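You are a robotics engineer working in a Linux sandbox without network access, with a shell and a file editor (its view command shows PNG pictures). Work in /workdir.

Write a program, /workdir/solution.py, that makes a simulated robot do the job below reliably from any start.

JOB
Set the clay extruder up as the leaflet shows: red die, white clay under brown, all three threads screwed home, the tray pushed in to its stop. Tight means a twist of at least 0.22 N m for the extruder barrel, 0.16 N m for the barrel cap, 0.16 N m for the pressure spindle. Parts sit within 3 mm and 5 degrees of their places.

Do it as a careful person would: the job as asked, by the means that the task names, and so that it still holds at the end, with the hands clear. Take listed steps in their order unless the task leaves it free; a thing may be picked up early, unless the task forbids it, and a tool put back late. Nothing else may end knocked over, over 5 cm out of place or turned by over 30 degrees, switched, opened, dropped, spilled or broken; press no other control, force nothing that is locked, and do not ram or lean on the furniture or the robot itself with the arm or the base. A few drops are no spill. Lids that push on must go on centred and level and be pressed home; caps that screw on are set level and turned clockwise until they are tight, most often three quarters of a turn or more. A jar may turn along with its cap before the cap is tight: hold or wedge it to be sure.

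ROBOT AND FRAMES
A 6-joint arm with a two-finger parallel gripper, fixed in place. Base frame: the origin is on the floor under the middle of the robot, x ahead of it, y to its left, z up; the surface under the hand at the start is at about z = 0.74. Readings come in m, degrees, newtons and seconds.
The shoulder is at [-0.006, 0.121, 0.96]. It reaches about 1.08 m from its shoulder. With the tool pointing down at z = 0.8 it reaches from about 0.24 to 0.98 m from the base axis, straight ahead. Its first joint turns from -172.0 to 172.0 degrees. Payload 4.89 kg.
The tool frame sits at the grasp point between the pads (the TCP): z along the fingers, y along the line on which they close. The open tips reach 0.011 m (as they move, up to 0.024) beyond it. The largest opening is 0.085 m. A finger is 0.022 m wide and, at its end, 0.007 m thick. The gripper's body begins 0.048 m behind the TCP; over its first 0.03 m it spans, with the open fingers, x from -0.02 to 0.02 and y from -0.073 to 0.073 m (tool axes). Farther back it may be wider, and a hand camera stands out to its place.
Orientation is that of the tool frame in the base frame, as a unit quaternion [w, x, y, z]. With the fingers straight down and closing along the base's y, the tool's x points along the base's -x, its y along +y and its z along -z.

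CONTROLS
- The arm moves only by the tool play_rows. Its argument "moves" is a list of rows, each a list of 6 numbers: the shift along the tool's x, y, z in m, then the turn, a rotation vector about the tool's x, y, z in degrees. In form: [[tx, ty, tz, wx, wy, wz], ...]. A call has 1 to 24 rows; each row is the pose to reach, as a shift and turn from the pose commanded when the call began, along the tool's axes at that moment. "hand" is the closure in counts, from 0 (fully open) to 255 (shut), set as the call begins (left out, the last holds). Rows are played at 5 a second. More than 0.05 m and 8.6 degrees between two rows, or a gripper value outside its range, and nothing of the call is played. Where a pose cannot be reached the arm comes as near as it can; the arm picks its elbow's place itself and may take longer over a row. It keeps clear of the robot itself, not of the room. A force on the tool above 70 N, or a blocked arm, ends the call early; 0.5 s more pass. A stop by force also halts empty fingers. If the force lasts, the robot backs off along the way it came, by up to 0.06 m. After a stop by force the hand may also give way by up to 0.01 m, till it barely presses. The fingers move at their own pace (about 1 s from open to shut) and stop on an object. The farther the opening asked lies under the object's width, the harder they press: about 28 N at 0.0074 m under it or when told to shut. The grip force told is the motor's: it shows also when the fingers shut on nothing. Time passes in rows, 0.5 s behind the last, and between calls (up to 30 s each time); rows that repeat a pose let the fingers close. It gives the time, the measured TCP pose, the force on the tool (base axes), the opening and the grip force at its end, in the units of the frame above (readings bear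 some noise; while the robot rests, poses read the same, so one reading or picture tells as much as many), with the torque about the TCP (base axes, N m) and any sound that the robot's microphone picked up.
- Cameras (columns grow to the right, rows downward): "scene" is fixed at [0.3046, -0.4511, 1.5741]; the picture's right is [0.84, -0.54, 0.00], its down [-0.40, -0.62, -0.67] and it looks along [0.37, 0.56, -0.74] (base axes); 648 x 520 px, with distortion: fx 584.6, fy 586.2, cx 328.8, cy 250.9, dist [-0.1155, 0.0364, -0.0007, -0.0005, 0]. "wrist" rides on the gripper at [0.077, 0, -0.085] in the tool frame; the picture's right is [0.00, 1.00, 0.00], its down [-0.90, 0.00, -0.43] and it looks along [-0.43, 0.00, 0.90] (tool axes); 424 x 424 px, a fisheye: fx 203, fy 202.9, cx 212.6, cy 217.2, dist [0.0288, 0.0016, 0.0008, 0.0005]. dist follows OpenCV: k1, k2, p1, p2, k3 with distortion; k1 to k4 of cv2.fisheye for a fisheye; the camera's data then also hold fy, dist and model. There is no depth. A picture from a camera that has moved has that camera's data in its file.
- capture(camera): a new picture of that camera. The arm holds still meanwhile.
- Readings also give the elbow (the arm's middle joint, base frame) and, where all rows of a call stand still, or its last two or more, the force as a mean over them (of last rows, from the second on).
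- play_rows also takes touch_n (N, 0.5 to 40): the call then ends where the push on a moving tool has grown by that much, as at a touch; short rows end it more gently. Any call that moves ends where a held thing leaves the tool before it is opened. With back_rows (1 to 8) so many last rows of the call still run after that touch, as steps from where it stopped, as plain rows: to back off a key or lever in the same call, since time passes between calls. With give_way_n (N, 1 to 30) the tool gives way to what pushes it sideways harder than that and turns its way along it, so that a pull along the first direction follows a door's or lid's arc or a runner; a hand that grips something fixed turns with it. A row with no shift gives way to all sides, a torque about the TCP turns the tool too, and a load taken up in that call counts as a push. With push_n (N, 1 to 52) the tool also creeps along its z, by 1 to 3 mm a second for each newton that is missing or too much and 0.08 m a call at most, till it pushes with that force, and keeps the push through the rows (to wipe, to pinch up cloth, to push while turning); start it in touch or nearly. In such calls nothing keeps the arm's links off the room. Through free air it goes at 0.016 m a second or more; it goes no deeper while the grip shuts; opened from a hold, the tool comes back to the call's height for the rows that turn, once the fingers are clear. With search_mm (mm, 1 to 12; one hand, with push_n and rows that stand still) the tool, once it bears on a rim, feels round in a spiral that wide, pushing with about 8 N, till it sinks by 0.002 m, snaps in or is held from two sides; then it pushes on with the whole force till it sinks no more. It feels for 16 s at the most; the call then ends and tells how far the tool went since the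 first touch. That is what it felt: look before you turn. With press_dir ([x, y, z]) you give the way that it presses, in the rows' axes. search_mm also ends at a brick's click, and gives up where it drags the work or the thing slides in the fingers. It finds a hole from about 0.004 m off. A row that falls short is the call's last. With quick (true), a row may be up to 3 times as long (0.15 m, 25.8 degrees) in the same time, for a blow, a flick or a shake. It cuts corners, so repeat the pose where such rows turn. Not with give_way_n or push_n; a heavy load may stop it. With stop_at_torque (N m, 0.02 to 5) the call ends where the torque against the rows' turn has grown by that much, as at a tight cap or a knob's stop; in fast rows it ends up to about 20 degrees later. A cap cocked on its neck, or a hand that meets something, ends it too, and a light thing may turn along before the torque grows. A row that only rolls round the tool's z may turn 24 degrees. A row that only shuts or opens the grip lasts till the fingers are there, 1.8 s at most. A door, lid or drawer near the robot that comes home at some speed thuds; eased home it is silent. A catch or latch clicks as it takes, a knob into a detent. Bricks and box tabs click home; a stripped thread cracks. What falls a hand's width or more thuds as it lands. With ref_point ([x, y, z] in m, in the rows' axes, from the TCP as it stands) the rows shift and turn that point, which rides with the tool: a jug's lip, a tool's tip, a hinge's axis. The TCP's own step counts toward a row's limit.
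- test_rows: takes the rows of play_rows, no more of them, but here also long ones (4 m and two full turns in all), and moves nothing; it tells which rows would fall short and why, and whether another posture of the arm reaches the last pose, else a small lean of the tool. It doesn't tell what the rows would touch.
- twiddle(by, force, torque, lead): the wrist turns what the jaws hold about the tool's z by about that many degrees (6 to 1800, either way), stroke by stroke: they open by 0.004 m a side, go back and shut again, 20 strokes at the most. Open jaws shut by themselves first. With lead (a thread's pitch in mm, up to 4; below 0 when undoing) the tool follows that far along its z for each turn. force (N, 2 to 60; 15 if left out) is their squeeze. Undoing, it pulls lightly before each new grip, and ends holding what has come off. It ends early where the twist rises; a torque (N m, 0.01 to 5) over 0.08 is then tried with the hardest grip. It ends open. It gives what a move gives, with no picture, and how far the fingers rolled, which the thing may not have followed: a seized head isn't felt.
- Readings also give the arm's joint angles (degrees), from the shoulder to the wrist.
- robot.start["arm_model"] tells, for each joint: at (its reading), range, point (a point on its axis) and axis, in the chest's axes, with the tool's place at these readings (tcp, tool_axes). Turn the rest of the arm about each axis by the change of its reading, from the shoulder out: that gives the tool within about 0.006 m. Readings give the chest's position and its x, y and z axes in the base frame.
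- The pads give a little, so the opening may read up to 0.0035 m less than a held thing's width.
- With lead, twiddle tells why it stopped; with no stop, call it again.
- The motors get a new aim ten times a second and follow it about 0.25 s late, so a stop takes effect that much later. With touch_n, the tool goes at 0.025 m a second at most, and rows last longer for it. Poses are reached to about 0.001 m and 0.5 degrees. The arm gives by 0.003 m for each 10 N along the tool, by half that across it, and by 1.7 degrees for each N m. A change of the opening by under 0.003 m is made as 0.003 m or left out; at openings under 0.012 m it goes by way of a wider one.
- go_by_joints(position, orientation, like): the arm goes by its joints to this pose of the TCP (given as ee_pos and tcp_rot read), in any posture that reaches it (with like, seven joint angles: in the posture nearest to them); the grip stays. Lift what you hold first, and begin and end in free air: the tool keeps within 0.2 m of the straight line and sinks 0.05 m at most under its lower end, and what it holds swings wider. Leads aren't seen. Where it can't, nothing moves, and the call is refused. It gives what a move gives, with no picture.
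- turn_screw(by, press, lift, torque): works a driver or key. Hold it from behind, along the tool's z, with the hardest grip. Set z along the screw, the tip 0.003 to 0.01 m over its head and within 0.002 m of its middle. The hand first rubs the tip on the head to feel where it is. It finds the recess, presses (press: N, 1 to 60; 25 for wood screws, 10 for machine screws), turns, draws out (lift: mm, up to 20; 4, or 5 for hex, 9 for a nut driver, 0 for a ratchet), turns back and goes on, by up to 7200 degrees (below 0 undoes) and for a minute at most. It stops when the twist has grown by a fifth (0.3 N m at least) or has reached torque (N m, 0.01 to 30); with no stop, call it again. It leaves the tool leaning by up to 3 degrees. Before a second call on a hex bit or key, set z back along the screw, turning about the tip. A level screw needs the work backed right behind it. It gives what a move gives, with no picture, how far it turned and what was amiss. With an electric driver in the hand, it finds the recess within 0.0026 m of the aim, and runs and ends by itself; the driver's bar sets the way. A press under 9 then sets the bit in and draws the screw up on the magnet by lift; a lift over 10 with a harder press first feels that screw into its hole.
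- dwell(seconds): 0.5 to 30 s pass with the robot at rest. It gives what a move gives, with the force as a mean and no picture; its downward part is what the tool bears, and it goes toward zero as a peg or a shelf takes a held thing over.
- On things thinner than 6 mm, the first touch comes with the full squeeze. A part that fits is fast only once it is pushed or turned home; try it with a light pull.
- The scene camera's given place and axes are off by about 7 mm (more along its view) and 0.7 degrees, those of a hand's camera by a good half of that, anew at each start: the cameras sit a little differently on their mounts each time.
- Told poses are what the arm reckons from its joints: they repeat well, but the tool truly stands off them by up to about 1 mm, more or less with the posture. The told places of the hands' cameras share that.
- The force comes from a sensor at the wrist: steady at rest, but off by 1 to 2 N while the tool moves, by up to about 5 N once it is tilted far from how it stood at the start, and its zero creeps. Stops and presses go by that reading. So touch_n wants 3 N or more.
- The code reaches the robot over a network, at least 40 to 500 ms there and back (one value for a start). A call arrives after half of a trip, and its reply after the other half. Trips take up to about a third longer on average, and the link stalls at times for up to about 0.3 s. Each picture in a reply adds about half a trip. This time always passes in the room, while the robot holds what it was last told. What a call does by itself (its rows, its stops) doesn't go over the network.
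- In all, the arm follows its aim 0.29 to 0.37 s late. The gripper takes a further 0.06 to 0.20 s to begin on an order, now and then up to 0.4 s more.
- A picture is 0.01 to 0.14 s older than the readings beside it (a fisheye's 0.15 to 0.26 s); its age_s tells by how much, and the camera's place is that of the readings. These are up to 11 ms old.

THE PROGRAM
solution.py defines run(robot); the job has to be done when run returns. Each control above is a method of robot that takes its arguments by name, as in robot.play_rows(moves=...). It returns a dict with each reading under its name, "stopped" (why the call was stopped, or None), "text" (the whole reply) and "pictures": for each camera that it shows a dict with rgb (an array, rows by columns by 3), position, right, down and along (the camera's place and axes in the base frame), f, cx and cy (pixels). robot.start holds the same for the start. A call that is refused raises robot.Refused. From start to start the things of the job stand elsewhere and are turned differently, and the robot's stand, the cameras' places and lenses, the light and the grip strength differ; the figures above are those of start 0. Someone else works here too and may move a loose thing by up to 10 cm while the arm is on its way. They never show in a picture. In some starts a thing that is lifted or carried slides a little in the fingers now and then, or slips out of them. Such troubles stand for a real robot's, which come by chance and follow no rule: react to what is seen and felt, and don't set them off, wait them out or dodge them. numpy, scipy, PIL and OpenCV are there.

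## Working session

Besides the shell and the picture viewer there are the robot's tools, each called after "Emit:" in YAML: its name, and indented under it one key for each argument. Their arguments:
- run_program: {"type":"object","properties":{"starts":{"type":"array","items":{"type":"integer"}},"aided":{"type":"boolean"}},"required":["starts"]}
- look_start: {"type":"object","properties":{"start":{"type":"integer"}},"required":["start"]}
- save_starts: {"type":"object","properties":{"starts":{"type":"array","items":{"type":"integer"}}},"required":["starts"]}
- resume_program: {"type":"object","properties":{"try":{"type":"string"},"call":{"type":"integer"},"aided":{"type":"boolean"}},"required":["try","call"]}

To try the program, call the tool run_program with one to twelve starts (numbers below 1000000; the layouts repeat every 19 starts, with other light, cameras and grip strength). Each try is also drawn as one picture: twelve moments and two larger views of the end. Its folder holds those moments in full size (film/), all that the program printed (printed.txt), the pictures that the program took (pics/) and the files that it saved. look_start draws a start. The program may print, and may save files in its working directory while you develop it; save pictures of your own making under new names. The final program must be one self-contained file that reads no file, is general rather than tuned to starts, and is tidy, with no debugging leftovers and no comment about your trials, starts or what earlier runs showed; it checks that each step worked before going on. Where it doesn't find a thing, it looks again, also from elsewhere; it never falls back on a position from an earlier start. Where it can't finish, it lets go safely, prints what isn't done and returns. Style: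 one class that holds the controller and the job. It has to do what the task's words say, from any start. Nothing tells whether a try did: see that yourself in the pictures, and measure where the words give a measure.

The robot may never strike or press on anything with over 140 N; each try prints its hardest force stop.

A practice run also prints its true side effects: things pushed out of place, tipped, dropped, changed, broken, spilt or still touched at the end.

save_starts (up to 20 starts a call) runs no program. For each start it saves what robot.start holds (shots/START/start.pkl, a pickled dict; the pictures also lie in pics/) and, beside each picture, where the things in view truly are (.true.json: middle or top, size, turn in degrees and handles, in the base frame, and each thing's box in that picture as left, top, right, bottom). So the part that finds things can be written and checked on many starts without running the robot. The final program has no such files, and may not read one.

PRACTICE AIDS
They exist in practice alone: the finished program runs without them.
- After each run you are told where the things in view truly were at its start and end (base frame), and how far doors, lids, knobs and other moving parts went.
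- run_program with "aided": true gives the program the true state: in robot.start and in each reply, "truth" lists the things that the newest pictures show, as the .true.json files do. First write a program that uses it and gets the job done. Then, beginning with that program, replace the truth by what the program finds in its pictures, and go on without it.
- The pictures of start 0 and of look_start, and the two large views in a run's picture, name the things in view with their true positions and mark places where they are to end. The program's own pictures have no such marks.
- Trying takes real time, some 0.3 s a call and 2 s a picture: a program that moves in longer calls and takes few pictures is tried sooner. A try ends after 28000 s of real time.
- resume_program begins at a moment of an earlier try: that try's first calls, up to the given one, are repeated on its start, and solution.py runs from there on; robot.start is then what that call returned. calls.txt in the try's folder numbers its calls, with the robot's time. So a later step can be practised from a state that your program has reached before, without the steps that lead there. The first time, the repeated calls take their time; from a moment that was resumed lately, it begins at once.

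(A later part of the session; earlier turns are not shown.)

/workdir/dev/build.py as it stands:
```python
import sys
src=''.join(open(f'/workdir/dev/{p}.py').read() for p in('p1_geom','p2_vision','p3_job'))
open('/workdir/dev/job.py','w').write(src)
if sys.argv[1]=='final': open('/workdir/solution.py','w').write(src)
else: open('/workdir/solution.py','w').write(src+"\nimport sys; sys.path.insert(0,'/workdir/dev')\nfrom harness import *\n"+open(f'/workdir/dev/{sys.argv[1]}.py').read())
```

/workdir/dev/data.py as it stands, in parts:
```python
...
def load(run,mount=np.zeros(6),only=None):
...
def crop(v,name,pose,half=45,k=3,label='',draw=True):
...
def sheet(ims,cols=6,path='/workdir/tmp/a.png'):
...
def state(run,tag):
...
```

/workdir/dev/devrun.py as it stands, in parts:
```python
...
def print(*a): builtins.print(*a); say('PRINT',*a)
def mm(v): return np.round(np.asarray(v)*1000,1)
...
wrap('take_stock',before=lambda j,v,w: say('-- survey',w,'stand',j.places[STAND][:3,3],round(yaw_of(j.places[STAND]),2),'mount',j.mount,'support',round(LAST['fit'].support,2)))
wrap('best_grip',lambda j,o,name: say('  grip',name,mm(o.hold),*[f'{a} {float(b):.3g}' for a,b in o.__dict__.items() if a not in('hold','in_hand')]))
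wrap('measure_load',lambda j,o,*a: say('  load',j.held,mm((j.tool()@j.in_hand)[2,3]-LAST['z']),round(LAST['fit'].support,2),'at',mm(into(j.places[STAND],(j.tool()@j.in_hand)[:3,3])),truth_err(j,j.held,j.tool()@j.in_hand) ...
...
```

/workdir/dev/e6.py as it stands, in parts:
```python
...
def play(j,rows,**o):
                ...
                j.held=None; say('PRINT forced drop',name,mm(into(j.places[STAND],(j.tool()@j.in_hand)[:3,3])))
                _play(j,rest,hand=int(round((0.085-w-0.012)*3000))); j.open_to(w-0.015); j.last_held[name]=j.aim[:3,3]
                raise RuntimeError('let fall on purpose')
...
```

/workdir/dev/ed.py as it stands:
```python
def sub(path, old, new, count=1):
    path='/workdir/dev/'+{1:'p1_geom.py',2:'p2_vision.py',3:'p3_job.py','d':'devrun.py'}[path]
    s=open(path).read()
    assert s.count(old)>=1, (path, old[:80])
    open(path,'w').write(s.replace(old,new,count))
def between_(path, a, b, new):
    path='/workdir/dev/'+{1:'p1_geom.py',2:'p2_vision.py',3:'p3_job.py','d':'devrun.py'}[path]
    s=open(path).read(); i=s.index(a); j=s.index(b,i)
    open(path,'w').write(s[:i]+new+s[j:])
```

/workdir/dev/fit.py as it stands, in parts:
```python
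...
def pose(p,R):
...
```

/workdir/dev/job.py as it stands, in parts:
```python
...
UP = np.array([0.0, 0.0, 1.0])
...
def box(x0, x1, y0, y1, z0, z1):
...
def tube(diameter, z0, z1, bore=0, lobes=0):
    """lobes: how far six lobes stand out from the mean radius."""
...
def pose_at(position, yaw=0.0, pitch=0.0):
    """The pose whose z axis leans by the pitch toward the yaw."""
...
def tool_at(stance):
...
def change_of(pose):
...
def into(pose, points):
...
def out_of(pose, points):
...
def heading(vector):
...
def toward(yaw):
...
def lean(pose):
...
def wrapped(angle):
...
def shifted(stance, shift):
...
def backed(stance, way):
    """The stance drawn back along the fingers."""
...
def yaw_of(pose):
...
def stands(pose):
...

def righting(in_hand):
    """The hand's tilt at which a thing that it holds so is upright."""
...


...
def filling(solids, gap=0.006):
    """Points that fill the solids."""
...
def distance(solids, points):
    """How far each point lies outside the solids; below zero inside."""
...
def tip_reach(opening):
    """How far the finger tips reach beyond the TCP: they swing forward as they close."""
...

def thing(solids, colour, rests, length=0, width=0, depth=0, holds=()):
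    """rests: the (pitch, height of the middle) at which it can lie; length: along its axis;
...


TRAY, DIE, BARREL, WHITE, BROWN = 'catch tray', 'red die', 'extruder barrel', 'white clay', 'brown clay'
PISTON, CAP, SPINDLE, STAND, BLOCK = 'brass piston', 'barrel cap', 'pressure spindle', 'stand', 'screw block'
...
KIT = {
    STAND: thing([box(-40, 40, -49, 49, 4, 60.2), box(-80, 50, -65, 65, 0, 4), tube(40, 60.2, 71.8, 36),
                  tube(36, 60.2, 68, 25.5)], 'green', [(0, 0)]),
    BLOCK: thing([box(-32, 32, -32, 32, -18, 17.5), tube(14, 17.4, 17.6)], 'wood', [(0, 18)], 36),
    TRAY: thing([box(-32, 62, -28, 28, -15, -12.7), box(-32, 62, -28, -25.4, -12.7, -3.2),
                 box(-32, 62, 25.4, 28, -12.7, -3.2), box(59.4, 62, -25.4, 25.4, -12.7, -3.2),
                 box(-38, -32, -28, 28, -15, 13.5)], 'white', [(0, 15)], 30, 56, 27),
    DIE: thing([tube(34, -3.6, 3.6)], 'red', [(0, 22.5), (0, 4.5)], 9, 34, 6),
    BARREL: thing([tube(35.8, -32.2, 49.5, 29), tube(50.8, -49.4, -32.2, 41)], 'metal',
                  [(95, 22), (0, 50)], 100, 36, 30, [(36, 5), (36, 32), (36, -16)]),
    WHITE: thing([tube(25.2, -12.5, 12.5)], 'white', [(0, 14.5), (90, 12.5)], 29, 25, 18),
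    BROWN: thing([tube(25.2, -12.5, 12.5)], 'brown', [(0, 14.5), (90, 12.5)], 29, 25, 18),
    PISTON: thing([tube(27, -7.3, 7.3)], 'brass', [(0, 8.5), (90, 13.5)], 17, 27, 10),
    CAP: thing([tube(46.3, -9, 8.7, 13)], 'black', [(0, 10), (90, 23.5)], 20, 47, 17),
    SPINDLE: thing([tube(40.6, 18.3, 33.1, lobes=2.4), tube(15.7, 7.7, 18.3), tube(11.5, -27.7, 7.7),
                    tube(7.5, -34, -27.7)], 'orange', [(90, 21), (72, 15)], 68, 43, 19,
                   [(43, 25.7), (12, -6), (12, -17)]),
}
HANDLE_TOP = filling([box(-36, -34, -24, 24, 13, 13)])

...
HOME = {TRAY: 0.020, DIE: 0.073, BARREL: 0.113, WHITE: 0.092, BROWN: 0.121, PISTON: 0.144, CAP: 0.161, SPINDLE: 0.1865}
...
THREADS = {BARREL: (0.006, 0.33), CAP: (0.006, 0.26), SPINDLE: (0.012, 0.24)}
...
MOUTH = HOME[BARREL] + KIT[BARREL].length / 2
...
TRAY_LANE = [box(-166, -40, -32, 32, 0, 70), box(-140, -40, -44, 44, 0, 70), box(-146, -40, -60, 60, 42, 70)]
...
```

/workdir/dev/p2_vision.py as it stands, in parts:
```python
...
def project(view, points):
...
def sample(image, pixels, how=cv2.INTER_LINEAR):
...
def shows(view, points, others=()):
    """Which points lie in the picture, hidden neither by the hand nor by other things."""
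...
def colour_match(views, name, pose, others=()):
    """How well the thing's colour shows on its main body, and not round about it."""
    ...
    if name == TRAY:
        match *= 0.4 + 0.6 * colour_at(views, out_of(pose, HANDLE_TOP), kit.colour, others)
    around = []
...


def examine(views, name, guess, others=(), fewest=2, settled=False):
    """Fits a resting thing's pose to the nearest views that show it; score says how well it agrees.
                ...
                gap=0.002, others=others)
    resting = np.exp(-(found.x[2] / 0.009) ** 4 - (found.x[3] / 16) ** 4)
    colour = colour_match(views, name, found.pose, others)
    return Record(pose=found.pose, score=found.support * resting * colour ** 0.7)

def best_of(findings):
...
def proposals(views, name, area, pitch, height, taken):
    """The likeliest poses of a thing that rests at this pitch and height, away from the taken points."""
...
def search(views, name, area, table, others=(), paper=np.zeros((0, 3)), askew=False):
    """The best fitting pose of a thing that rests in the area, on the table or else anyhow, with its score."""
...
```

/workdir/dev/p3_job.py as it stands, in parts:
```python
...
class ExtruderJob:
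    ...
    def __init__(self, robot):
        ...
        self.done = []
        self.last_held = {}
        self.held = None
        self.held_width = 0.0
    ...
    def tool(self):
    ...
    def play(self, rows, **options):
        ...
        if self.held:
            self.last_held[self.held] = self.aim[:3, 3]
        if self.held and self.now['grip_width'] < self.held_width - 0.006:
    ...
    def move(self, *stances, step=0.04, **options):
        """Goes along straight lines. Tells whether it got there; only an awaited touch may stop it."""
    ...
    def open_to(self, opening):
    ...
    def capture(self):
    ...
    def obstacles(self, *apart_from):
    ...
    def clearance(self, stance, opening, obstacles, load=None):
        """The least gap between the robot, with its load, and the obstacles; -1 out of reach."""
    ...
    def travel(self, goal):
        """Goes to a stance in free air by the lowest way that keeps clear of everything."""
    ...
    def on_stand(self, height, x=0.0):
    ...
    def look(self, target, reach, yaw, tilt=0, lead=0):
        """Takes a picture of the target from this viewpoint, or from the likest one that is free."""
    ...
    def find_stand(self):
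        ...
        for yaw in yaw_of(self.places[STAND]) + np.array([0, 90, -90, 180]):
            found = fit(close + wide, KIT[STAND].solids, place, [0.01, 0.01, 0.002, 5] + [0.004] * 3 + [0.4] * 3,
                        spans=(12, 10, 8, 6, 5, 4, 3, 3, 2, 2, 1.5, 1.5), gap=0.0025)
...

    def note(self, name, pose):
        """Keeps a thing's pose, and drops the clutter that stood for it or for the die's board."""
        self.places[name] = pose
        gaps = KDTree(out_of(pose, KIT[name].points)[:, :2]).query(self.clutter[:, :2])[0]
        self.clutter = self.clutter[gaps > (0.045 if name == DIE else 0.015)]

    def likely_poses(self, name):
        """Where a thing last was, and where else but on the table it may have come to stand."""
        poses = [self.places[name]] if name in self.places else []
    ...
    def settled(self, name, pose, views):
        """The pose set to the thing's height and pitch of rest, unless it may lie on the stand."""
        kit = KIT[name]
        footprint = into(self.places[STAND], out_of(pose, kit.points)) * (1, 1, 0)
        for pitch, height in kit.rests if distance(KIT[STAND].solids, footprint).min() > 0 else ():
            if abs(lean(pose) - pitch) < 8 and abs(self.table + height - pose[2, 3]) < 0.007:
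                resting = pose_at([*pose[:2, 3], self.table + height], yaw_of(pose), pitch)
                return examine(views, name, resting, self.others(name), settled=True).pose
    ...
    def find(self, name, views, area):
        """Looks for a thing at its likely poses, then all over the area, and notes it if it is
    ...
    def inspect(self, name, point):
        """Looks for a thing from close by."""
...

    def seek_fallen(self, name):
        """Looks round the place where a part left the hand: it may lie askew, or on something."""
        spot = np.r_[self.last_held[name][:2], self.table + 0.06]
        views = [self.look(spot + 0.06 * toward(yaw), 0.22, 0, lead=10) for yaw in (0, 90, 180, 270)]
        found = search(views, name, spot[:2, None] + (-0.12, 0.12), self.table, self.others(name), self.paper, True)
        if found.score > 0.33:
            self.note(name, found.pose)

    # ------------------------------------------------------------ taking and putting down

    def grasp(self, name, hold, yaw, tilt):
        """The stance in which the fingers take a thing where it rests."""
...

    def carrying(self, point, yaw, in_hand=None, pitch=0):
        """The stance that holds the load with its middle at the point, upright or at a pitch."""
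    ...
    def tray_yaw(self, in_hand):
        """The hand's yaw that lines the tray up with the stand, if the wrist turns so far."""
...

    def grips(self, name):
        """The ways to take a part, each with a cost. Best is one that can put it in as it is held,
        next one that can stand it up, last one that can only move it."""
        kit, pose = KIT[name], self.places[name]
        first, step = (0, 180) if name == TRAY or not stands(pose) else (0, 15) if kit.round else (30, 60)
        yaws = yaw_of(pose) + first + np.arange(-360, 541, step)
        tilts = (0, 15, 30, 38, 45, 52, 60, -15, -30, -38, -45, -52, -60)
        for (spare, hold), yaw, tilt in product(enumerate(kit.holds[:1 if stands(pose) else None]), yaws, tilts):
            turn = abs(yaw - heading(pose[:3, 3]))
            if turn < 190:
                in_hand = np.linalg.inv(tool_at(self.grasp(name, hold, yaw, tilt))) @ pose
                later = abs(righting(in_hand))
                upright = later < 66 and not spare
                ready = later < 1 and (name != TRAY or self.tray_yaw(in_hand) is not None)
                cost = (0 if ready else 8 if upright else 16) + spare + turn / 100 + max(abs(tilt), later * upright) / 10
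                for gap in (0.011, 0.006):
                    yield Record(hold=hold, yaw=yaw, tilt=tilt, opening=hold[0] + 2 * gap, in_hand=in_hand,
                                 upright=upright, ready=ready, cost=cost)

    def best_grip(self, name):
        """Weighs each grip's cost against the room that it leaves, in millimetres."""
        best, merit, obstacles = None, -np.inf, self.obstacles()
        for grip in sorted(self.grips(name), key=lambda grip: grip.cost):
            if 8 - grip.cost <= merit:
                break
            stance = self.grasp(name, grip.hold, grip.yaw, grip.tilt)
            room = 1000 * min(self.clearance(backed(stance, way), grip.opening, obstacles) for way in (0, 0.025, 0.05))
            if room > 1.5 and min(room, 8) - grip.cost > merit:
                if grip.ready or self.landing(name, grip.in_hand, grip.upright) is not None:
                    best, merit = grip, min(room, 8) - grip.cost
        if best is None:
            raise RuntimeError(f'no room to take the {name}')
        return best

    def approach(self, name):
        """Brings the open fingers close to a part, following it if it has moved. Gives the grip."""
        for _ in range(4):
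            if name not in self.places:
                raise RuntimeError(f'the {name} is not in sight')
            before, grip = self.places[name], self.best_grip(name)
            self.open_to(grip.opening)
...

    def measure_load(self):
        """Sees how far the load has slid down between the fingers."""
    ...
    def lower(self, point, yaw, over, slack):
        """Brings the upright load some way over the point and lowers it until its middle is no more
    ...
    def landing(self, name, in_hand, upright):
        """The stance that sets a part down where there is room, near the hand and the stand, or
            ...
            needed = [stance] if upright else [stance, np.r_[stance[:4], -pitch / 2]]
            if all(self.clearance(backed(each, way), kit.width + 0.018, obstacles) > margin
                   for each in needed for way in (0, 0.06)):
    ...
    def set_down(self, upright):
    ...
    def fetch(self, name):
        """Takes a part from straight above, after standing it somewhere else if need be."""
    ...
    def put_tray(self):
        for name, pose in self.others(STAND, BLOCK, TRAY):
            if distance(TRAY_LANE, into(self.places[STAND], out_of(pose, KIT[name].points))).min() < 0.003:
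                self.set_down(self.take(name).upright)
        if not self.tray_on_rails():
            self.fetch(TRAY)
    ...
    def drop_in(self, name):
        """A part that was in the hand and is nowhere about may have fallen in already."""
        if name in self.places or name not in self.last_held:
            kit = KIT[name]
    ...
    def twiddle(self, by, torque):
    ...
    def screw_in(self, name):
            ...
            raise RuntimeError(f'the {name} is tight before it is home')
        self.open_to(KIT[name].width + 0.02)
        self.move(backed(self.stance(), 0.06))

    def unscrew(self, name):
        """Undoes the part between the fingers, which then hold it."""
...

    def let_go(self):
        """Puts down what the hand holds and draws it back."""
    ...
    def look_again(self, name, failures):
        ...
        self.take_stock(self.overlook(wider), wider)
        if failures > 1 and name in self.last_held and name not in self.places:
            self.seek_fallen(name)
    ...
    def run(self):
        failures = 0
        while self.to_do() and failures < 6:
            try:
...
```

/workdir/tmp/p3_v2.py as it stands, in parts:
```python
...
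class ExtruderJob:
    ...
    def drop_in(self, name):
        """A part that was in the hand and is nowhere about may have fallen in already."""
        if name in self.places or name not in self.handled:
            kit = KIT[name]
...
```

```bash
cd /workdir; for d in runs/025_*; do echo "## ${d#runs/}"; grep -E "^PRINT (forced|  truly)" $d/log.txt | awk '!s[$0]++' | cut -c7- | awk '{k=$1$2$3$4$5$6$7$8$9$10$11; if(k!=p)print; p=k}'; done; head -40 runs/025_start52/log.txt | cut -c1-150 | grep -v capture | head -20
```

```text
## 025_start48
forced drop catch tray [-141.8   44.5   52.6]
  truly catch tray [-134.1   48.1   17.8] tilt 3 found True err [ 0.1 -0.5 -1.6] ang 3
forced drop red die [ 12.  159.   74.6]
  truly red die [  9.  157.1  13.8] tilt 0 found True err [1.7 1.1 0.6] ang 0
forced drop red die [-58.4 142.4  64.5]
  truly red die [-53.  140.1  11.8] tilt 30 found True err [ 2.5  0.7 -7.3] ang 30
## 025_start49
forced drop red die [-70.5  17.7  93.4]
  truly red die [-58.1   7.5  38.8] tilt 0 found False 
  truly red die [-58.1   7.5  38.8] tilt 0 found True err [ 0.2 -0.6 -0. ] ang 0
forced drop red die [-29.2   4.3  92.9]
  truly red die [-209.    44.5    3.8] tilt 0 found True err [ 0.3 -0.3  0.7] ang 0
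## 025_start50
forced drop catch tray [-131.4   48.8   52.2]
  truly catch tray [-119.9   46.3   19.2] tilt 3 found True err [-0.  -1.1 -2.6] ang 3
forced drop catch tray [-128.4   32.1   65.3]
  truly catch tray [-118.9   32.3   21.2] tilt 6 found True err [-0.1 -4.  -4.3] ang 6
forced drop red die [-25.9  97.8  76.9]
  truly red die [-36.9  81.2   8.2] tilt 9 found True err [ 0.8 -1.5 -2. ] ang 9
forced drop red die [-105.8   70.7   54. ]
  truly red die [-105.9   72.3    5.2] tilt 0 found True err [-0.4 -0.7 -0.7] ang 0
## 025_start51
forced drop catch tray [ 61.3 175.9 109.7]
  truly catch tray [ 66.8 179.2  28.4] tilt 16 found False 
  truly catch tray [ 66.8 179.2  28.4] tilt 16 found True err [-0.1 -0.4  2.8] ang 7
forced drop catch tray [ 21.8 162.9 105.1]
  truly catch tray [ 32.8 210.2  21.4] tilt 6 found True err [ 1.7 -2.5 -6.4] ang 6
## 025_start52
forced drop catch tray [-138.7  194.9   62.9]
  truly catch tray [-128.7  181.3   15.5] tilt 0 found True err [ 0.1 -1.3 -0.5] ang 0
## 025_start54
forced drop catch tray [ 64.4  51.4 110.3]
  truly catch tray [75.  78.3 16.7] tilt 5 found True err [-0.9 -0.6  1.4] ang 5
forced drop catch tray [ 90.7  29.6 110.3]
  truly catch tray [84.8  5.3 17.7] tilt 4 found True err [-0.1  0.2 -0.1] ang 4
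forced drop red die [ 14.1 151.3  73.9]
  truly red die [  3.  122.4  16.7] tilt 90 found False 
  truly red die [  3.  122.4  16.7] tilt 90 found True err [ 0.1  1.9 -0.5] ang 77
## 025_start55
forced drop catch tray [-53.4 212.9  80.1]
  truly catch tray [-59.2 219.3  19.6] tilt 10 found True err [ 1.5 -2.2 -4.6] ang 10
## 025_start56
forced drop catch tray [-154.3   20.3   51.8]
  truly catch tray [-141.8   18.5   15. ] tilt 0 found True err [-1.1 -0.6  0. ] ang 0
forced drop catch tray [-144.5   10.4   59.6]
  truly catch tray [-129.9    3.5   18. ] tilt 3 found True err [-1.4 -1.2 -1.4] ang 3
forced drop red die [-20.4 117.3  74.6]
  truly red die [-13.6 124.2  14. ] tilt 0 found True err [-0.4 -0.6  0.9] ang 0
forced drop red die [-138.2   34.8   86.5]
  truly red die [-127.8   26.5    4. ] tilt 0 found True err [-0.2 -0.3  0.5] ang 0
1 play 3  t 1.5 [0.5813, 0.113, 1.08] j6 -2.4 F [0.4, 0.4, -0.6] [-0.05, 0.05, -0.03] w 0.0853 0.1
2 play 7  t 4.0 [0.5503, -0.1003, 1.0798] j6 -27.2 F [0.2, 1.0, -0.2] [-0.14, 0.02, 0.0] w 0.0853 0.1
4 play 8  t 8.0 [0.5504, 0.1506, 1.0799] j6 1.9 F [0.3, -0.1, 0.2] [0.01, 0.02, 0.0] w 0.0853 0.1
6 play 8  t 16.8 [0.4999, 0.3997, 1.081] j6 29.1 F [0.6, -0.3, -0.3] [0.05, 0.07, 0.0] w 0.0853 0.0
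8 play 13  t 28.9 [0.6994, -0.0003, 1.0798] j6 -12.3 F [0.4, 0.7, -0.3] [-0.1, 0.05, 0.01] w 0.0853 0.1
10 play 13  t 42.8 [0.4986, -0.4001, 1.0796] j6 -55.5 F [0.3, 0.6, 0.2] [-0.08, 0.04, -0.01] w 0.0853 0.0
PRINT Trouble with the stand: the stand is not in sight
12 play 2 {'hand': 0} t 55.2 [0.4987, -0.3998, 1.0797] j6 -55.5 F [0.4, 0.5, 0.1] [-0.07, 0.04, -0.01] w 0.0853 0.0 mean force: [0.31, 0.53, 0.15]
13 play 3  t 56.9 [0.4987, -0.3994, 1.13] j6 -55.5 F [0.0, -0.3, -0.5] [0.03, -0.01, -0.02] w 0.0853 0.1
14 play 3  t 58.6 [0.4989, -0.3998, 1.0798] j6 -55.5 F [0.3, 0.6, 0.7] [-0.08, 0.04, 0.01] w 0.0853 0.1
15 play 9  t 61.5 [0.5506, -0.0998, 1.08] j6 -27.0 F [0.5, 0.4, -0.1] [-0.06, 0.05, 0.01] w 0.0853 0.1
17 play 8  t 65.7 [0.5516, 0.15, 1.0798] j6 1.8 F [0.6, -0.5, -0.2] [0.07, 0.09, 0.01] w 0.0853 0.2
19 play 8  t 74.1 [0.5006, 0.4002, 1.0797] j6 29.2 F [-0.1, 0.0, 0.4] [0.02, -0.04, -0.01] w 0.0853 0.1
21 play 13  t 86.0 [0.699, -0.0014, 1.0799] j6 -12.2 F [0.3, 0.3, -0.7] [-0.05, 0.05, 0.01] w 0.0853 0.0
23 play 13  t 100.2 [0.4985, -0.3986, 1.0809] j6 -55.0 F [0.4, 0.4, 0.0] [-0.07, 0.06, -0.01] w 0.0853 0.1
PRINT Trouble with the stand: the stand is not in sight
25 play 2 {'hand': 0} t 111.8 [0.4985, -0.3984, 1.0808] j6 -55.0 F [-0.1, 0.4, 0.1] [-0.06, -0.01, -0.01] w 0.0853 0.0 mean force: [0.08, 0.45, -0.09]
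26 play 3  t 113.5 [0.4986, -0.3984, 1.1309] j6 -55.0 F [0.3, -0.2, -0.6] [0.02, 0.04, -0.02] w 0.0853 0.0
27 play 3  t 115.2 [0.4987, -0.3986, 1.0795] j6 -55.5 F [0.5, 0.6, 0.5] [-0.09, 0.07, 0.01] w 0.0853 0.0
28 play 9  t 118.1 [0.5496, -0.0997, 1.0802] j6 -27.2 F [-0.3, 0.3, -0.4] [-0.06, -0.06, -0.01] w 0.0853 0.1
```

```bash
cd /workdir; export OMP_NUM_THREADS=1; cat > dev/t35.py <<'E'
from data import *
V,T=load('025_start52',only=[3,5,7,9,11])
P=pose_at([0.565,-0.075,0.74])
for n in (2,3,5):
    o=examine(V[:n],STAND,P); print(n,o.score,o.pose[:3,3],colour_match(V[:n],STAND,o.pose))
    print([ (g.pose[:2,3].round(3),round(yaw_of(g.pose)),round(float(g.score),2)) for g in proposals(V[:n],STAND,((0.3,0.95),(-0.5,0.5)),0,0.74,np.zeros((0,3)))][:5])
for v in V:
    pts=out_of(P,filling([box(-35,35,-45,-25,60,60),box(-35,35,25,45,60,60)])); pts=pts[shows(v,pts)]
    if len(pts): print(v.n,np.median(sample(v.tint,project(v,pts)),0))
sheet([v.raw for v in V[:3]],3)
E
python3 dev/t35.py
```

```text
2 0.008534057368107414 [ 0.56  -0.074  0.753] 0.7027265797759591
[(array([ 0.56 , -0.072]), 0, 0.35), (array([ 0.563, -0.072]), -184, 0.25), (array([ 0.563, -0.072]), -72, 0.24), (array([ 0.573, -0.072]), 0, 0.23), (array([ 0.563, -0.075]), 72, 0.22)]
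3 0.002490694170229924 [ 0.56  -0.074  0.754] 0.7253840589173453
[(array([ 0.56 , -0.072]), 0, 0.35), (array([ 0.563, -0.072]), -184, 0.25), (array([ 0.563, -0.072]), -72, 0.24), (array([ 0.573, -0.072]), 0, 0.22), (array([ 0.563, -0.075]), 72, 0.22)]
5 0.031606880367475367 [ 0.56  -0.074  0.752] 0.7082268725907441
[(array([ 0.56 , -0.075]), 0, 0.36), (array([ 0.56 , -0.075]), -88, 0.26), (array([ 0.56 , -0.075]), -184, 0.25), (array([ 0.56 , -0.075]), 72, 0.23), (array([ 0.56 , -0.075]), -256, 0.21)]
3 [-0.248 -0.23   0.137]
5 [-0.528 -0.227  0.184]
7 [-0.511 -0.198  0.16 ]
9 [-0.158 -0.193  0.129]
11 [-0.143 -0.218  0.125]
```

View /workdir/tmp/a.png

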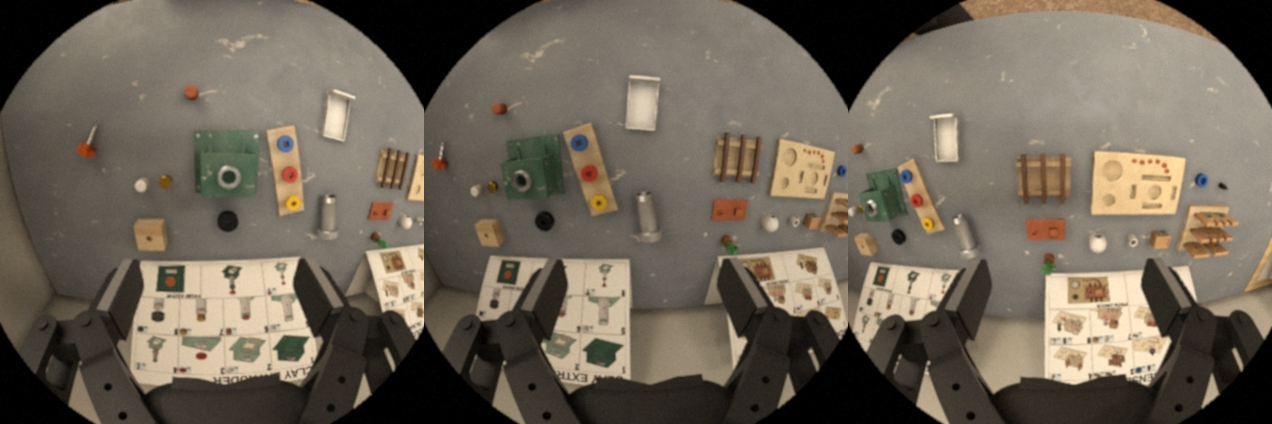

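```bash
cd /workdir/dev; export OMP_NUM_THREADS=1; python3 - <<'E'
from ed import *
sub(2,"    resting = np.exp(-(found.x[2] / 0.009) ** 4 - (found.x[3] / 16) ** 4)\n","    resting = np.exp(-(found.x[2] / (0.04 if name == STAND else 0.009)) ** 4 - (found.x[3] / 16) ** 4)\n")
E
python3 build.py e6; cd ..; cat > dev/t35.py <<'E'
from data import *
for d in sorted(glob.glob('/workdir/runs/02[2-5]*')):
    run=d.split('/')[-1]
    try: j=state(run,'catchtra')
    except Exception: continue
    V,T=load(run,only=[3,5]); V=[v for v in V if abs(v.tool[2,3]-1.08)<.005]
    if len(V)<2: continue
    o=search(V,STAND,((0.3,0.95),(-0.5,0.5)),0.74); S=j.places[STAND]
    print(run[4:],round(float(o.score),2),mm(into(S,o.pose[:3,3])) if 0 else (into(S,o.pose[:3,3])*1000).round(),round(wrapped(yaw_of(o.pose))),(j.mount[:3]*1000).round(),end=' | ')
E
python3 dev/t35.py
```

```text
start11 0.59 [-0. -6. -1.] 0 [ 4. -1. -0.] | start13 0.59 [-2. -1. -4.] 0 [ 1. -1. -3.] | start14 0.59 [-4. -3. -5.] 0 [-1.  4. -3.] | start16 0.62 [-1.  2.  4.] 0 [-2. -1.  4.] | start17 0.53 [-5.  2.  4.] 0 [-2.  0.  7.] | start37 0.61 [-1.  1.  1.] 0 [-0. -1.  2.] | start38 0.58 [-0. -4. -0.] 0 [-1. -2.  0.] | start39 0.55 [-1. -3. -2.] 0 [ 3. -0. -2.] | start40 0.62 [-2.  1. -7.] 0 [ 1.  1. -3.] | start41 0.61 [-1. -1. -2.] 0 [-1. -1. -2.] | start42 0.57 [ 1. -1.  5.] 0 [-1. -6.  4.] | start43 0.61 [-4.  5.  4.] 0 [-4.  1.  7.] | start44 0.59 [ 3. -3. -7.] 0 [-2. -3. -8.] | start45 0.61 [-2. -2. -4.] 0 [ 1. -0. -3.] | start46 0.59 [ 6. -4. -9.] 0 [ -0.  -1. -12.] | start47 0.61 [-5. -3. -2.] 0 [2. 0. 1.] | start53 0.61 [-3. -1. -3.] 0 [ 2.  1. -2.] | start48 0.58 [-5.  2. -5.] 0 [-1.  2. -1.] | start49 0.57 [-0.  4. -4.] 0 [ 0. -1. -2.] | start50 0.58 [-1. -0. -4.] 0 [ 1. -1. -3.] | start51 0.6 [ 0.  1.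 -1.] 0 [-2. -1. -0.] | start52 0.55 [-5.  1. 13.] 1 [-4. -2. 15.] | start54 0.58 [ 0. -1. -6.] 0 [-1.  1. -6.] | start55 0.63 [ 1. -3.  2.] 0 [ 1. -1.  3.] | start56 0.59 [ 1. -2. -7.] 0 [ 1.  1. -8.] | 
```

```bash
cd /workdir; export OMP_NUM_THREADS=1; cat > dev/t36.py <<'E'
from data import *
ims=[]
for run,tag,name in (('025_start55','catchtra',TRAY),('025_start54','reddie',DIE),('025_start48','reddie',DIE),('025_start51','reddie',DIE)):
    j=state(run,tag); V,T=load(run,j.mount); P=j.places[name]
    V=sorted((v for v in V[-14:] if shows(v,P[None,:3,3])[0]),key=lambda v:np.linalg.norm(v.pose[:3,3]-P[:3,3]))
    ims+=[crop(v,name,P,70,2,run) for v in (V[0],V[-2])]
    print(run,(into(j.places[STAND],P[:3,3])*1000).round(),round(yaw_of(P)),round(lean(P)))
    obs=j.obstacles(); R=[]
    for g in j.grips(name):
        s=j.grasp(name,g.hold,g.yaw,g.tilt)
        R.append((round(1000*min(j.clearance(backed(s,w),g.opening,obs) for w in (0,.025,.05)),1),round(g.yaw),g.tilt,g.opening,round(g.cost,1)))
    print([tuple(map(float,r)) for r in sorted(R)[::-1][:4]])
sheet(ims,4)
E
python3 dev/t36.py
```

```text
025_start55 [-72. 217.  15.] -5 0
[(-2.2, 175.0, -38.0, 0.078, 13.4), (-2.2, 175.0, -45.0, 0.078, 14.1), (-2.2, 175.0, -52.0, 0.078, 14.8), (-2.2, -5.0, 45.0, 0.078, 12.7)]
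025_start54 [  4. 130.  20.] 79 62
[(2.0, 79.0, 15.0, 0.046, 18.2), (2.0, -101.0, -15.0, 0.046, 18.6), (1.9, 79.0, 15.0, 0.056, 18.2), (1.9, -101.0, -15.0, 0.056, 18.6)]
025_start48 [-51. 141.   4.] 0 0
[(15.3, 165.0, -52.0, 0.056, 14.7), (15.3, -165.0, -52.0, 0.056, 15.0), (15.2, 150.0, -52.0, 0.056, 14.6), (15.2, 135.0, -52.0, 0.056, 14.4)]
025_start51 [ 65. 171.   4.] 0 0
[(15.3, 75.0, -52.0, 0.056, 13.8), (13.7, 75.0, -45.0, 0.056, 13.1), (12.7, 90.0, -38.0, 0.056, 12.5), (12.7, 75.0, -38.0, 0.056, 12.4)]
```

View /workdir/tmp/a.png

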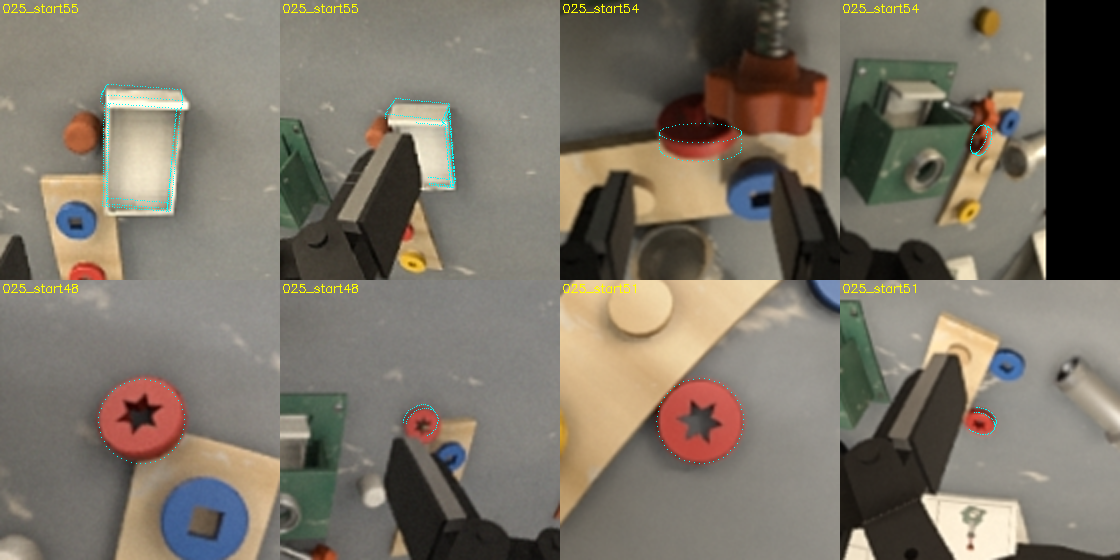

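```bash
cd /workdir/dev; export OMP_NUM_THREADS=1; python3 - <<'E'
from ed import *
between_(1,"def thing(","TRAY, DIE, BARREL",'''def hold(width, x=0, z=0):
    """A width that the fingers can take, and its place on the thing."""
    return Record(width=width / 1000, point=np.array([x, 0, z]) / 1000)


def thing(solids, colour, rests, length=0, from_above=(), from_aside=()):
    """rests: the (pitch, height of the middle) at which it can lie; length: along its axis;
    from_above, from_aside: its holds when it stands and when it lies, the best first."""
    return Record(solids=solids, points=filling(solids), colour=colour, length=length / 1000,
                  round=bool(solids[0].radius and not solids[0].lobes), from_above=from_above,
                  from_aside=from_aside or [hold(1000 * each.width) for each in from_above[:1]],
                  rests=[(pitch, z / 1000) for pitch, z in rests])


''')
between_(1,"    TRAY: thing(","HANDLE_TOP",'''    TRAY: thing([box(-32, 62, -28, 28, -15, -12.7), box(-32, 62, -28, -25.4, -12.7, -3.2),
                 box(-32, 62, 25.4, 28, -12.7, -3.2), box(59.4, 62, -25.4, 25.4, -12.7, -3.2),
                 box(-38, -32, -28, 28, -15, 13.5)], 'white', [(0, 15)], 30, [hold(56, z=-12), hold(6, x=-35)]),
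    DIE: thing([tube(34, -3.6, 3.6)], 'red', [(0, 22.5), (0, 4.5)], 9, [hold(34, z=-1.5)]),
    BARREL: thing([tube(35.8, -32.2, 49.5, 29), tube(50.8, -49.4, -32.2, 41)], 'metal', [(95, 22), (0, 50)], 100,
                  [hold(36, z=20)], [hold(36, z=5), hold(36, z=32), hold(36, z=-16)]),
    WHITE: thing([tube(25.2, -12.5, 12.5)], 'white', [(0, 14.5), (90, 12.5)], 29, [hold(25, z=-3.5)]),
    BROWN: thing([tube(25.2, -12.5, 12.5)], 'brown', [(0, 14.5), (90, 12.5)], 29, [hold(25, z=-3.5)]),
    PISTON: thing([tube(27, -7.3, 7.3)], 'brass', [(0, 8.5), (90, 13.5)], 17, [hold(27, z=-1.5)]),
    CAP: thing([tube(46.3, -9, 8.7, 13)], 'black', [(0, 10), (90, 23.5)], 20, [hold(47, z=-7)]),
    SPINDLE: thing([tube(40.6, 18.3, 33.1, lobes=2.4), tube(15.7, 7.7, 18.3), tube(11.5, -27.7, 7.7),
                    tube(7.5, -34, -27.7)], 'orange', [(90, 21), (72, 15)], 68,
                   [hold(43, z=15)], [hold(43, z=25.7), hold(12, z=-6), hold(12, z=-17)]),
}
''')
sub(1,'''def righting(in_hand):''','''def lies(pose):
    return abs(pose[2, 2]) < 0.7


def righting(in_hand):''')

sub(3,"        self.last_held = {}\n","        self.last_seen = {}\n        self.handled = set()\n        self.missed = []\n")
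sub(3,"self.last_held[self.held] = self.aim[:3, 3]","self.last_seen[self.held] = self.aim[:3, 3]")
sub(3,"name not in self.last_held:","name not in self.handled:")
sub(3,"[0.01, 0.01, 0.002, 5] + [0.004] * 3 + [0.4] * 3,","[0.01, 0.01, 0.002, 5, 0.004, 0.004, 0.008, 0.4, 0.4, 0.4],")
between_(3,"    def note(self","    def likely_poses",'''    def note(self, name, pose):
        """Keeps a thing's pose, and drops the clutter that stood for it or for the top of the die's board."""
        self.places[name], self.last_seen[name] = pose, pose[:3, 3]
        gaps = KDTree(out_of(pose, KIT[name].points)[:, :2]).query(self.clutter[:, :2])[0]
        over_board = (self.clutter[:, 2] > self.table + 0.01) & (name == DIE and pose[2, 3] > self.table + 0.018)
        self.clutter = self.clutter[gaps > np.where(over_board, 0.045, 0.015)]

''')
between_(3,"    def seek_fallen(self","    # ------------------------------------------------------------ taking",'''    def seek_fallen(self, name):
        """Looks from all round at the place where a part last was: it may lie askew, or on something."""
        spot, others = np.r_[self.last_seen[name][:2], self.table + 0.06], self.others(name)
        views = [self.look(spot + 0.06 * toward(yaw), 0.22, 0, lead=10) for yaw in (0, 90, 180, 270)]
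        found = search(views, name, spot[:2, None] + (-0.12, 0.12), self.table, others, self.paper, askew=True)
        if name in self.places:
            found = best_of([found, examine(views, name, self.places[name], others)])
        if found.score > 0.33:
            self.note(name, found.pose)

''')
between_(3,"    def grasp(self","    def carrying(",'''    def grasp(self, name, grip):
        """The stance in which the fingers take a thing where it rests."""
        pose, along = self.places[name], tool_at([0, 0, 0, grip.yaw, grip.tilt])[:3, 2]
        if lies(pose):
            tips = out_of(pose, grip.point) + 0.012 * along
        else:
            tips = out_of(pose, grip.point * (1, 1, np.sign(pose[2, 2])))
        too_low = self.table + 0.003 + 0.011 * abs(np.sin(np.radians(grip.tilt))) - tips[2]
        return backed(np.r_[tips, grip.yaw, grip.tilt], tip_reach(grip.width) + max(too_low, 0) / -along[2])

''')
between_(3,"    def grips(self","    def measure_load(",'''    def grips(self, name):
        """The ways to take a part, each with a cost. Best is one that can put it in as it is held,
        next one that can stand it up, last one that can only move it."""
        kit, pose = KIT[name], self.places[name]
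        first, step = (0, 180) if name == TRAY or not stands(pose) else (0, 15) if kit.round else (30, 60)
        yaws = yaw_of(pose) + first + np.arange(-360, 541, step)
        tilts = (0, 15, 30, 38, 45, 52, 60, -15, -30, -38, -45, -52, -60)
        holds = kit.from_aside if lies(pose) else kit.from_above
        for (spare, where), yaw, tilt, gap in product(enumerate(holds), yaws, tilts, (0.011, 0.006)):
            grip = Record(**vars(where), yaw=yaw + 90 * spare * (name == TRAY), tilt=tilt, gap=gap)
            turn = abs(grip.yaw - heading(pose[:3, 3]))
            if turn < 190:
                grip.in_hand = np.linalg.inv(tool_at(self.grasp(name, grip))) @ pose
                later = abs(righting(grip.in_hand))
                grip.upright = later < 66 and (name == TRAY or not spare)
                grip.ready = later < 1 and not spare and (name != TRAY or self.tray_yaw(grip.in_hand) is not None)
                misses = sum(abs(wrapped(2 * (grip.yaw - old.yaw))) < 70 and tilt == old.tilt for old in self.missed)
                grip.cost = ((0 if grip.ready else 8 if grip.upright else 16) + spare + 5 * misses
                             + turn / 100 + max(abs(tilt), later * grip.upright) / 10)
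                yield grip

    def best_grip(self, name):
        """Weighs each grip's cost against the room that it leaves, in millimetres. None without room."""
        best, merit, obstacles = None, -np.inf, self.obstacles()
        for grip in sorted(self.grips(name), key=lambda grip: grip.cost):
            if 8 - grip.cost <= merit:
                break
            stance, opening = self.grasp(name, grip), grip.width + 2 * grip.gap
            room = 1000 * min(self.clearance(backed(stance, way), opening, obstacles) for way in (0, 0.025, 0.05))
            if room > 1.5 and min(room, 8) - grip.cost > merit:
                if grip.ready or self.landing(name, grip.in_hand, grip.upright) is not None:
                    best, merit = grip, min(room, 8) - grip.cost
        return best

    def clear_away(self, solids, where, gap):
        """Moves the later parts that lie within the gap of these solids."""
        for name in self.to_do()[1:]:
            if name in self.places:
                if distance(solids, into(where, out_of(self.places[name], KIT[name].points))).min() < gap:
                    self.set_down(self.take(name).upright)

    def approach(self, name):
        """Brings the open fingers close to a part, following it if it has moved. Gives the grip."""
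        for _ in range(4):
            if name not in self.places:
                raise RuntimeError(f'the {name} is not in sight')
            before, grip = self.places[name], self.best_grip(name)
            if not grip and name == self.to_do()[0]:
                self.clear_away(KIT[name].solids, before, 0.03)
                grip = self.best_grip(name)
            if not grip:
                raise RuntimeError(f'no room to take the {name}')
            self.open_to(grip.width + 2 * grip.gap)
            views = [self.look(before[:3, 3], 0.17, grip.yaw)]
            self.travel(backed(self.grasp(name, grip), 0.05))
            views.append(self.capture())
            self.find(name, views, before[:2, 3:] + (-0.13, 0.13))
            if name not in self.places:
                self.places[name] = before
                self.inspect(name, before[:3, 3])
                continue
            change = change_of(np.linalg.inv(before) @ self.places[name])
            still_there = examine(views[1:], name, self.places[name], self.others(name), 1).score > 0.2
            if still_there and np.linalg.norm(change[:3]) < 0.005 and np.linalg.norm(change[3:]) < 8:
                grip.yaw += wrapped(yaw_of(self.places[name]) - yaw_of(before))
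                return grip
        raise RuntimeError(f'the {name} does not keep its place')

    def take(self, name):
        """Picks a part up, off the stand too. Gives the grip."""
        if name == SPINDLE and name in self.places and not stands(self.places[name]):
            if BLOCK in self.places:
                self.inspect(BLOCK, self.places[BLOCK][:3, 3])
            if BLOCK not in self.places:
                raise RuntimeError(f'the {BLOCK} is not in sight')
        grip = self.approach(name)
        stance = self.grasp(name, grip)
        self.missed.append(grip)
        self.move(backed(stance, 0.045))
        if not self.move(stance, touch_n=6) and np.linalg.norm((self.stance() - stance)[:3]) > 0.003:
            raise RuntimeError(f'the fingers met something on their way to the {name}')
        self.open_to(grip.width - 0.015)
        if abs(self.now['grip_width'] - grip.width) > 0.005:
            raise RuntimeError(f'the fingers did not close on the {name}')
        self.in_hand = np.linalg.inv(self.tool()) @ self.places[name]
        self.in_hand[1, 3] -= out_of(self.in_hand, grip.point * (1, 1, 0))[1]
        if name in THREADS and np.linalg.norm(self.places[name][:3, 3] - self.on_stand(HOME[name])) < 0.015:
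            self.unscrew(grip.width)
        self.held, self.held_width, self.missed = name, grip.width, []
        self.handled.add(name)
        nose = into(self.places[STAND], out_of(self.places.pop(name), np.array([0.062, 0, 0])))
        if name == TRAY and np.abs(nose[:2]).max() < 0.05:
            lifted = shifted(self.stance(), 0.015 * UP)
            self.move(lifted, shifted(lifted, -(nose[0] + 0.055) * self.places[STAND][:3, 0]), touch_n=10)
        self.move(shifted(self.stance(), 0.05 * UP), step=0.015)
        return grip

''')
sub(3,"kit.width + 0.018, obstacles)","kit.from_above[0].width + 0.018, obstacles)")
sub(3,'''        for name, pose in self.others(STAND, BLOCK, TRAY):
            if distance(TRAY_LANE, into(self.places[STAND], out_of(pose, KIT[name].points))).min() < 0.003:
                self.set_down(self.take(name).upright)
''','''        self.clear_away(TRAY_LANE, self.places[STAND], 0.003)
''')
sub(3,'''            kit = KIT[name]
            sticks_out = kit.length - kit.depth
            self.fetch(name)
            self.lower(self.on_stand(MOUTH + kit.length / 2 - sticks_out), 0, sticks_out + 0.022, sticks_out - 0.002)
''','''            tips = KIT[name].from_above[0].point[2]
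            sticks_out = KIT[name].length / 2 + tips
            self.fetch(name)
            self.lower(self.on_stand(MOUTH - tips), 0, sticks_out + 0.022, sticks_out - 0.002)
''')
sub(3,"self.open_to(KIT[name].width + 0.02)","self.open_to(self.held_width + 0.02)")
between_(3,"    def unscrew(self","    def let_go(",'''    def unscrew(self, width):
        """Undoes the part between the fingers, which then hold it."""
        for _ in range(4):
            self.twiddle(-1800, 0.6)
            if self.now['grip_width'] < width + 0.005:
                return
        raise RuntimeError('the thread does not come undone')

''')
sub(3,"if failures > 1 and name in self.last_held and name not in self.places:","if failures > 1 and name in self.last_seen:")
sub(3,"failures < 6","failures < 9")
sub('d',"lambda j,o,name: say('  grip',name,mm(o.hold),*[f'{a} {float(b):.3g}' for a,b in o.__dict__.items() if a not in('hold','in_hand')])","lambda j,o,name: say('  grip',name,*([mm(o.point),*[f'{a} {float(b):.3g}' for a,b in o.__dict__.items() if a not in('point','in_hand')]] if o else ['NONE']))")
E
sed -i 's/j.last_held\[name\]/j.last_seen[name]/' e6.py; grep -n "kit.width\|kit.depth\|\.width\b.*KIT\|KIT\[.*\]\.width\|\.holds\|last_held" p?_*.py | grep -v v1; python3 build.py e6; python3 -c "import job"
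```

```text
(no output)
```

```bash
cd /workdir; echo "dict(each=1,lag=1,bare=0,rate={TRAY:.3,DIE:.2,BARREL:.2,WHITE:.25,BROWN:.25,PISTON:.25,CAP:.25,SPINDLE:.15})" > dev/stress.txt
cat > dev/st.sh <<'E'
#!/bin/bash
for d in "$@"; do echo "## ${d#runs/}"; grep -E "^(PRINT (forced|  truly)|Traceback|[A-Za-z]*Error|  File)" $d/log.txt | awk '!s[$0]++' | sed 's/^PRINT //' | awk '{k=$1$2$3$4$5$6$7$8$9$10$11; if(k!=p)print; p=k}'; done
E
chmod +x dev/st.sh
```

```text
(no output)
```

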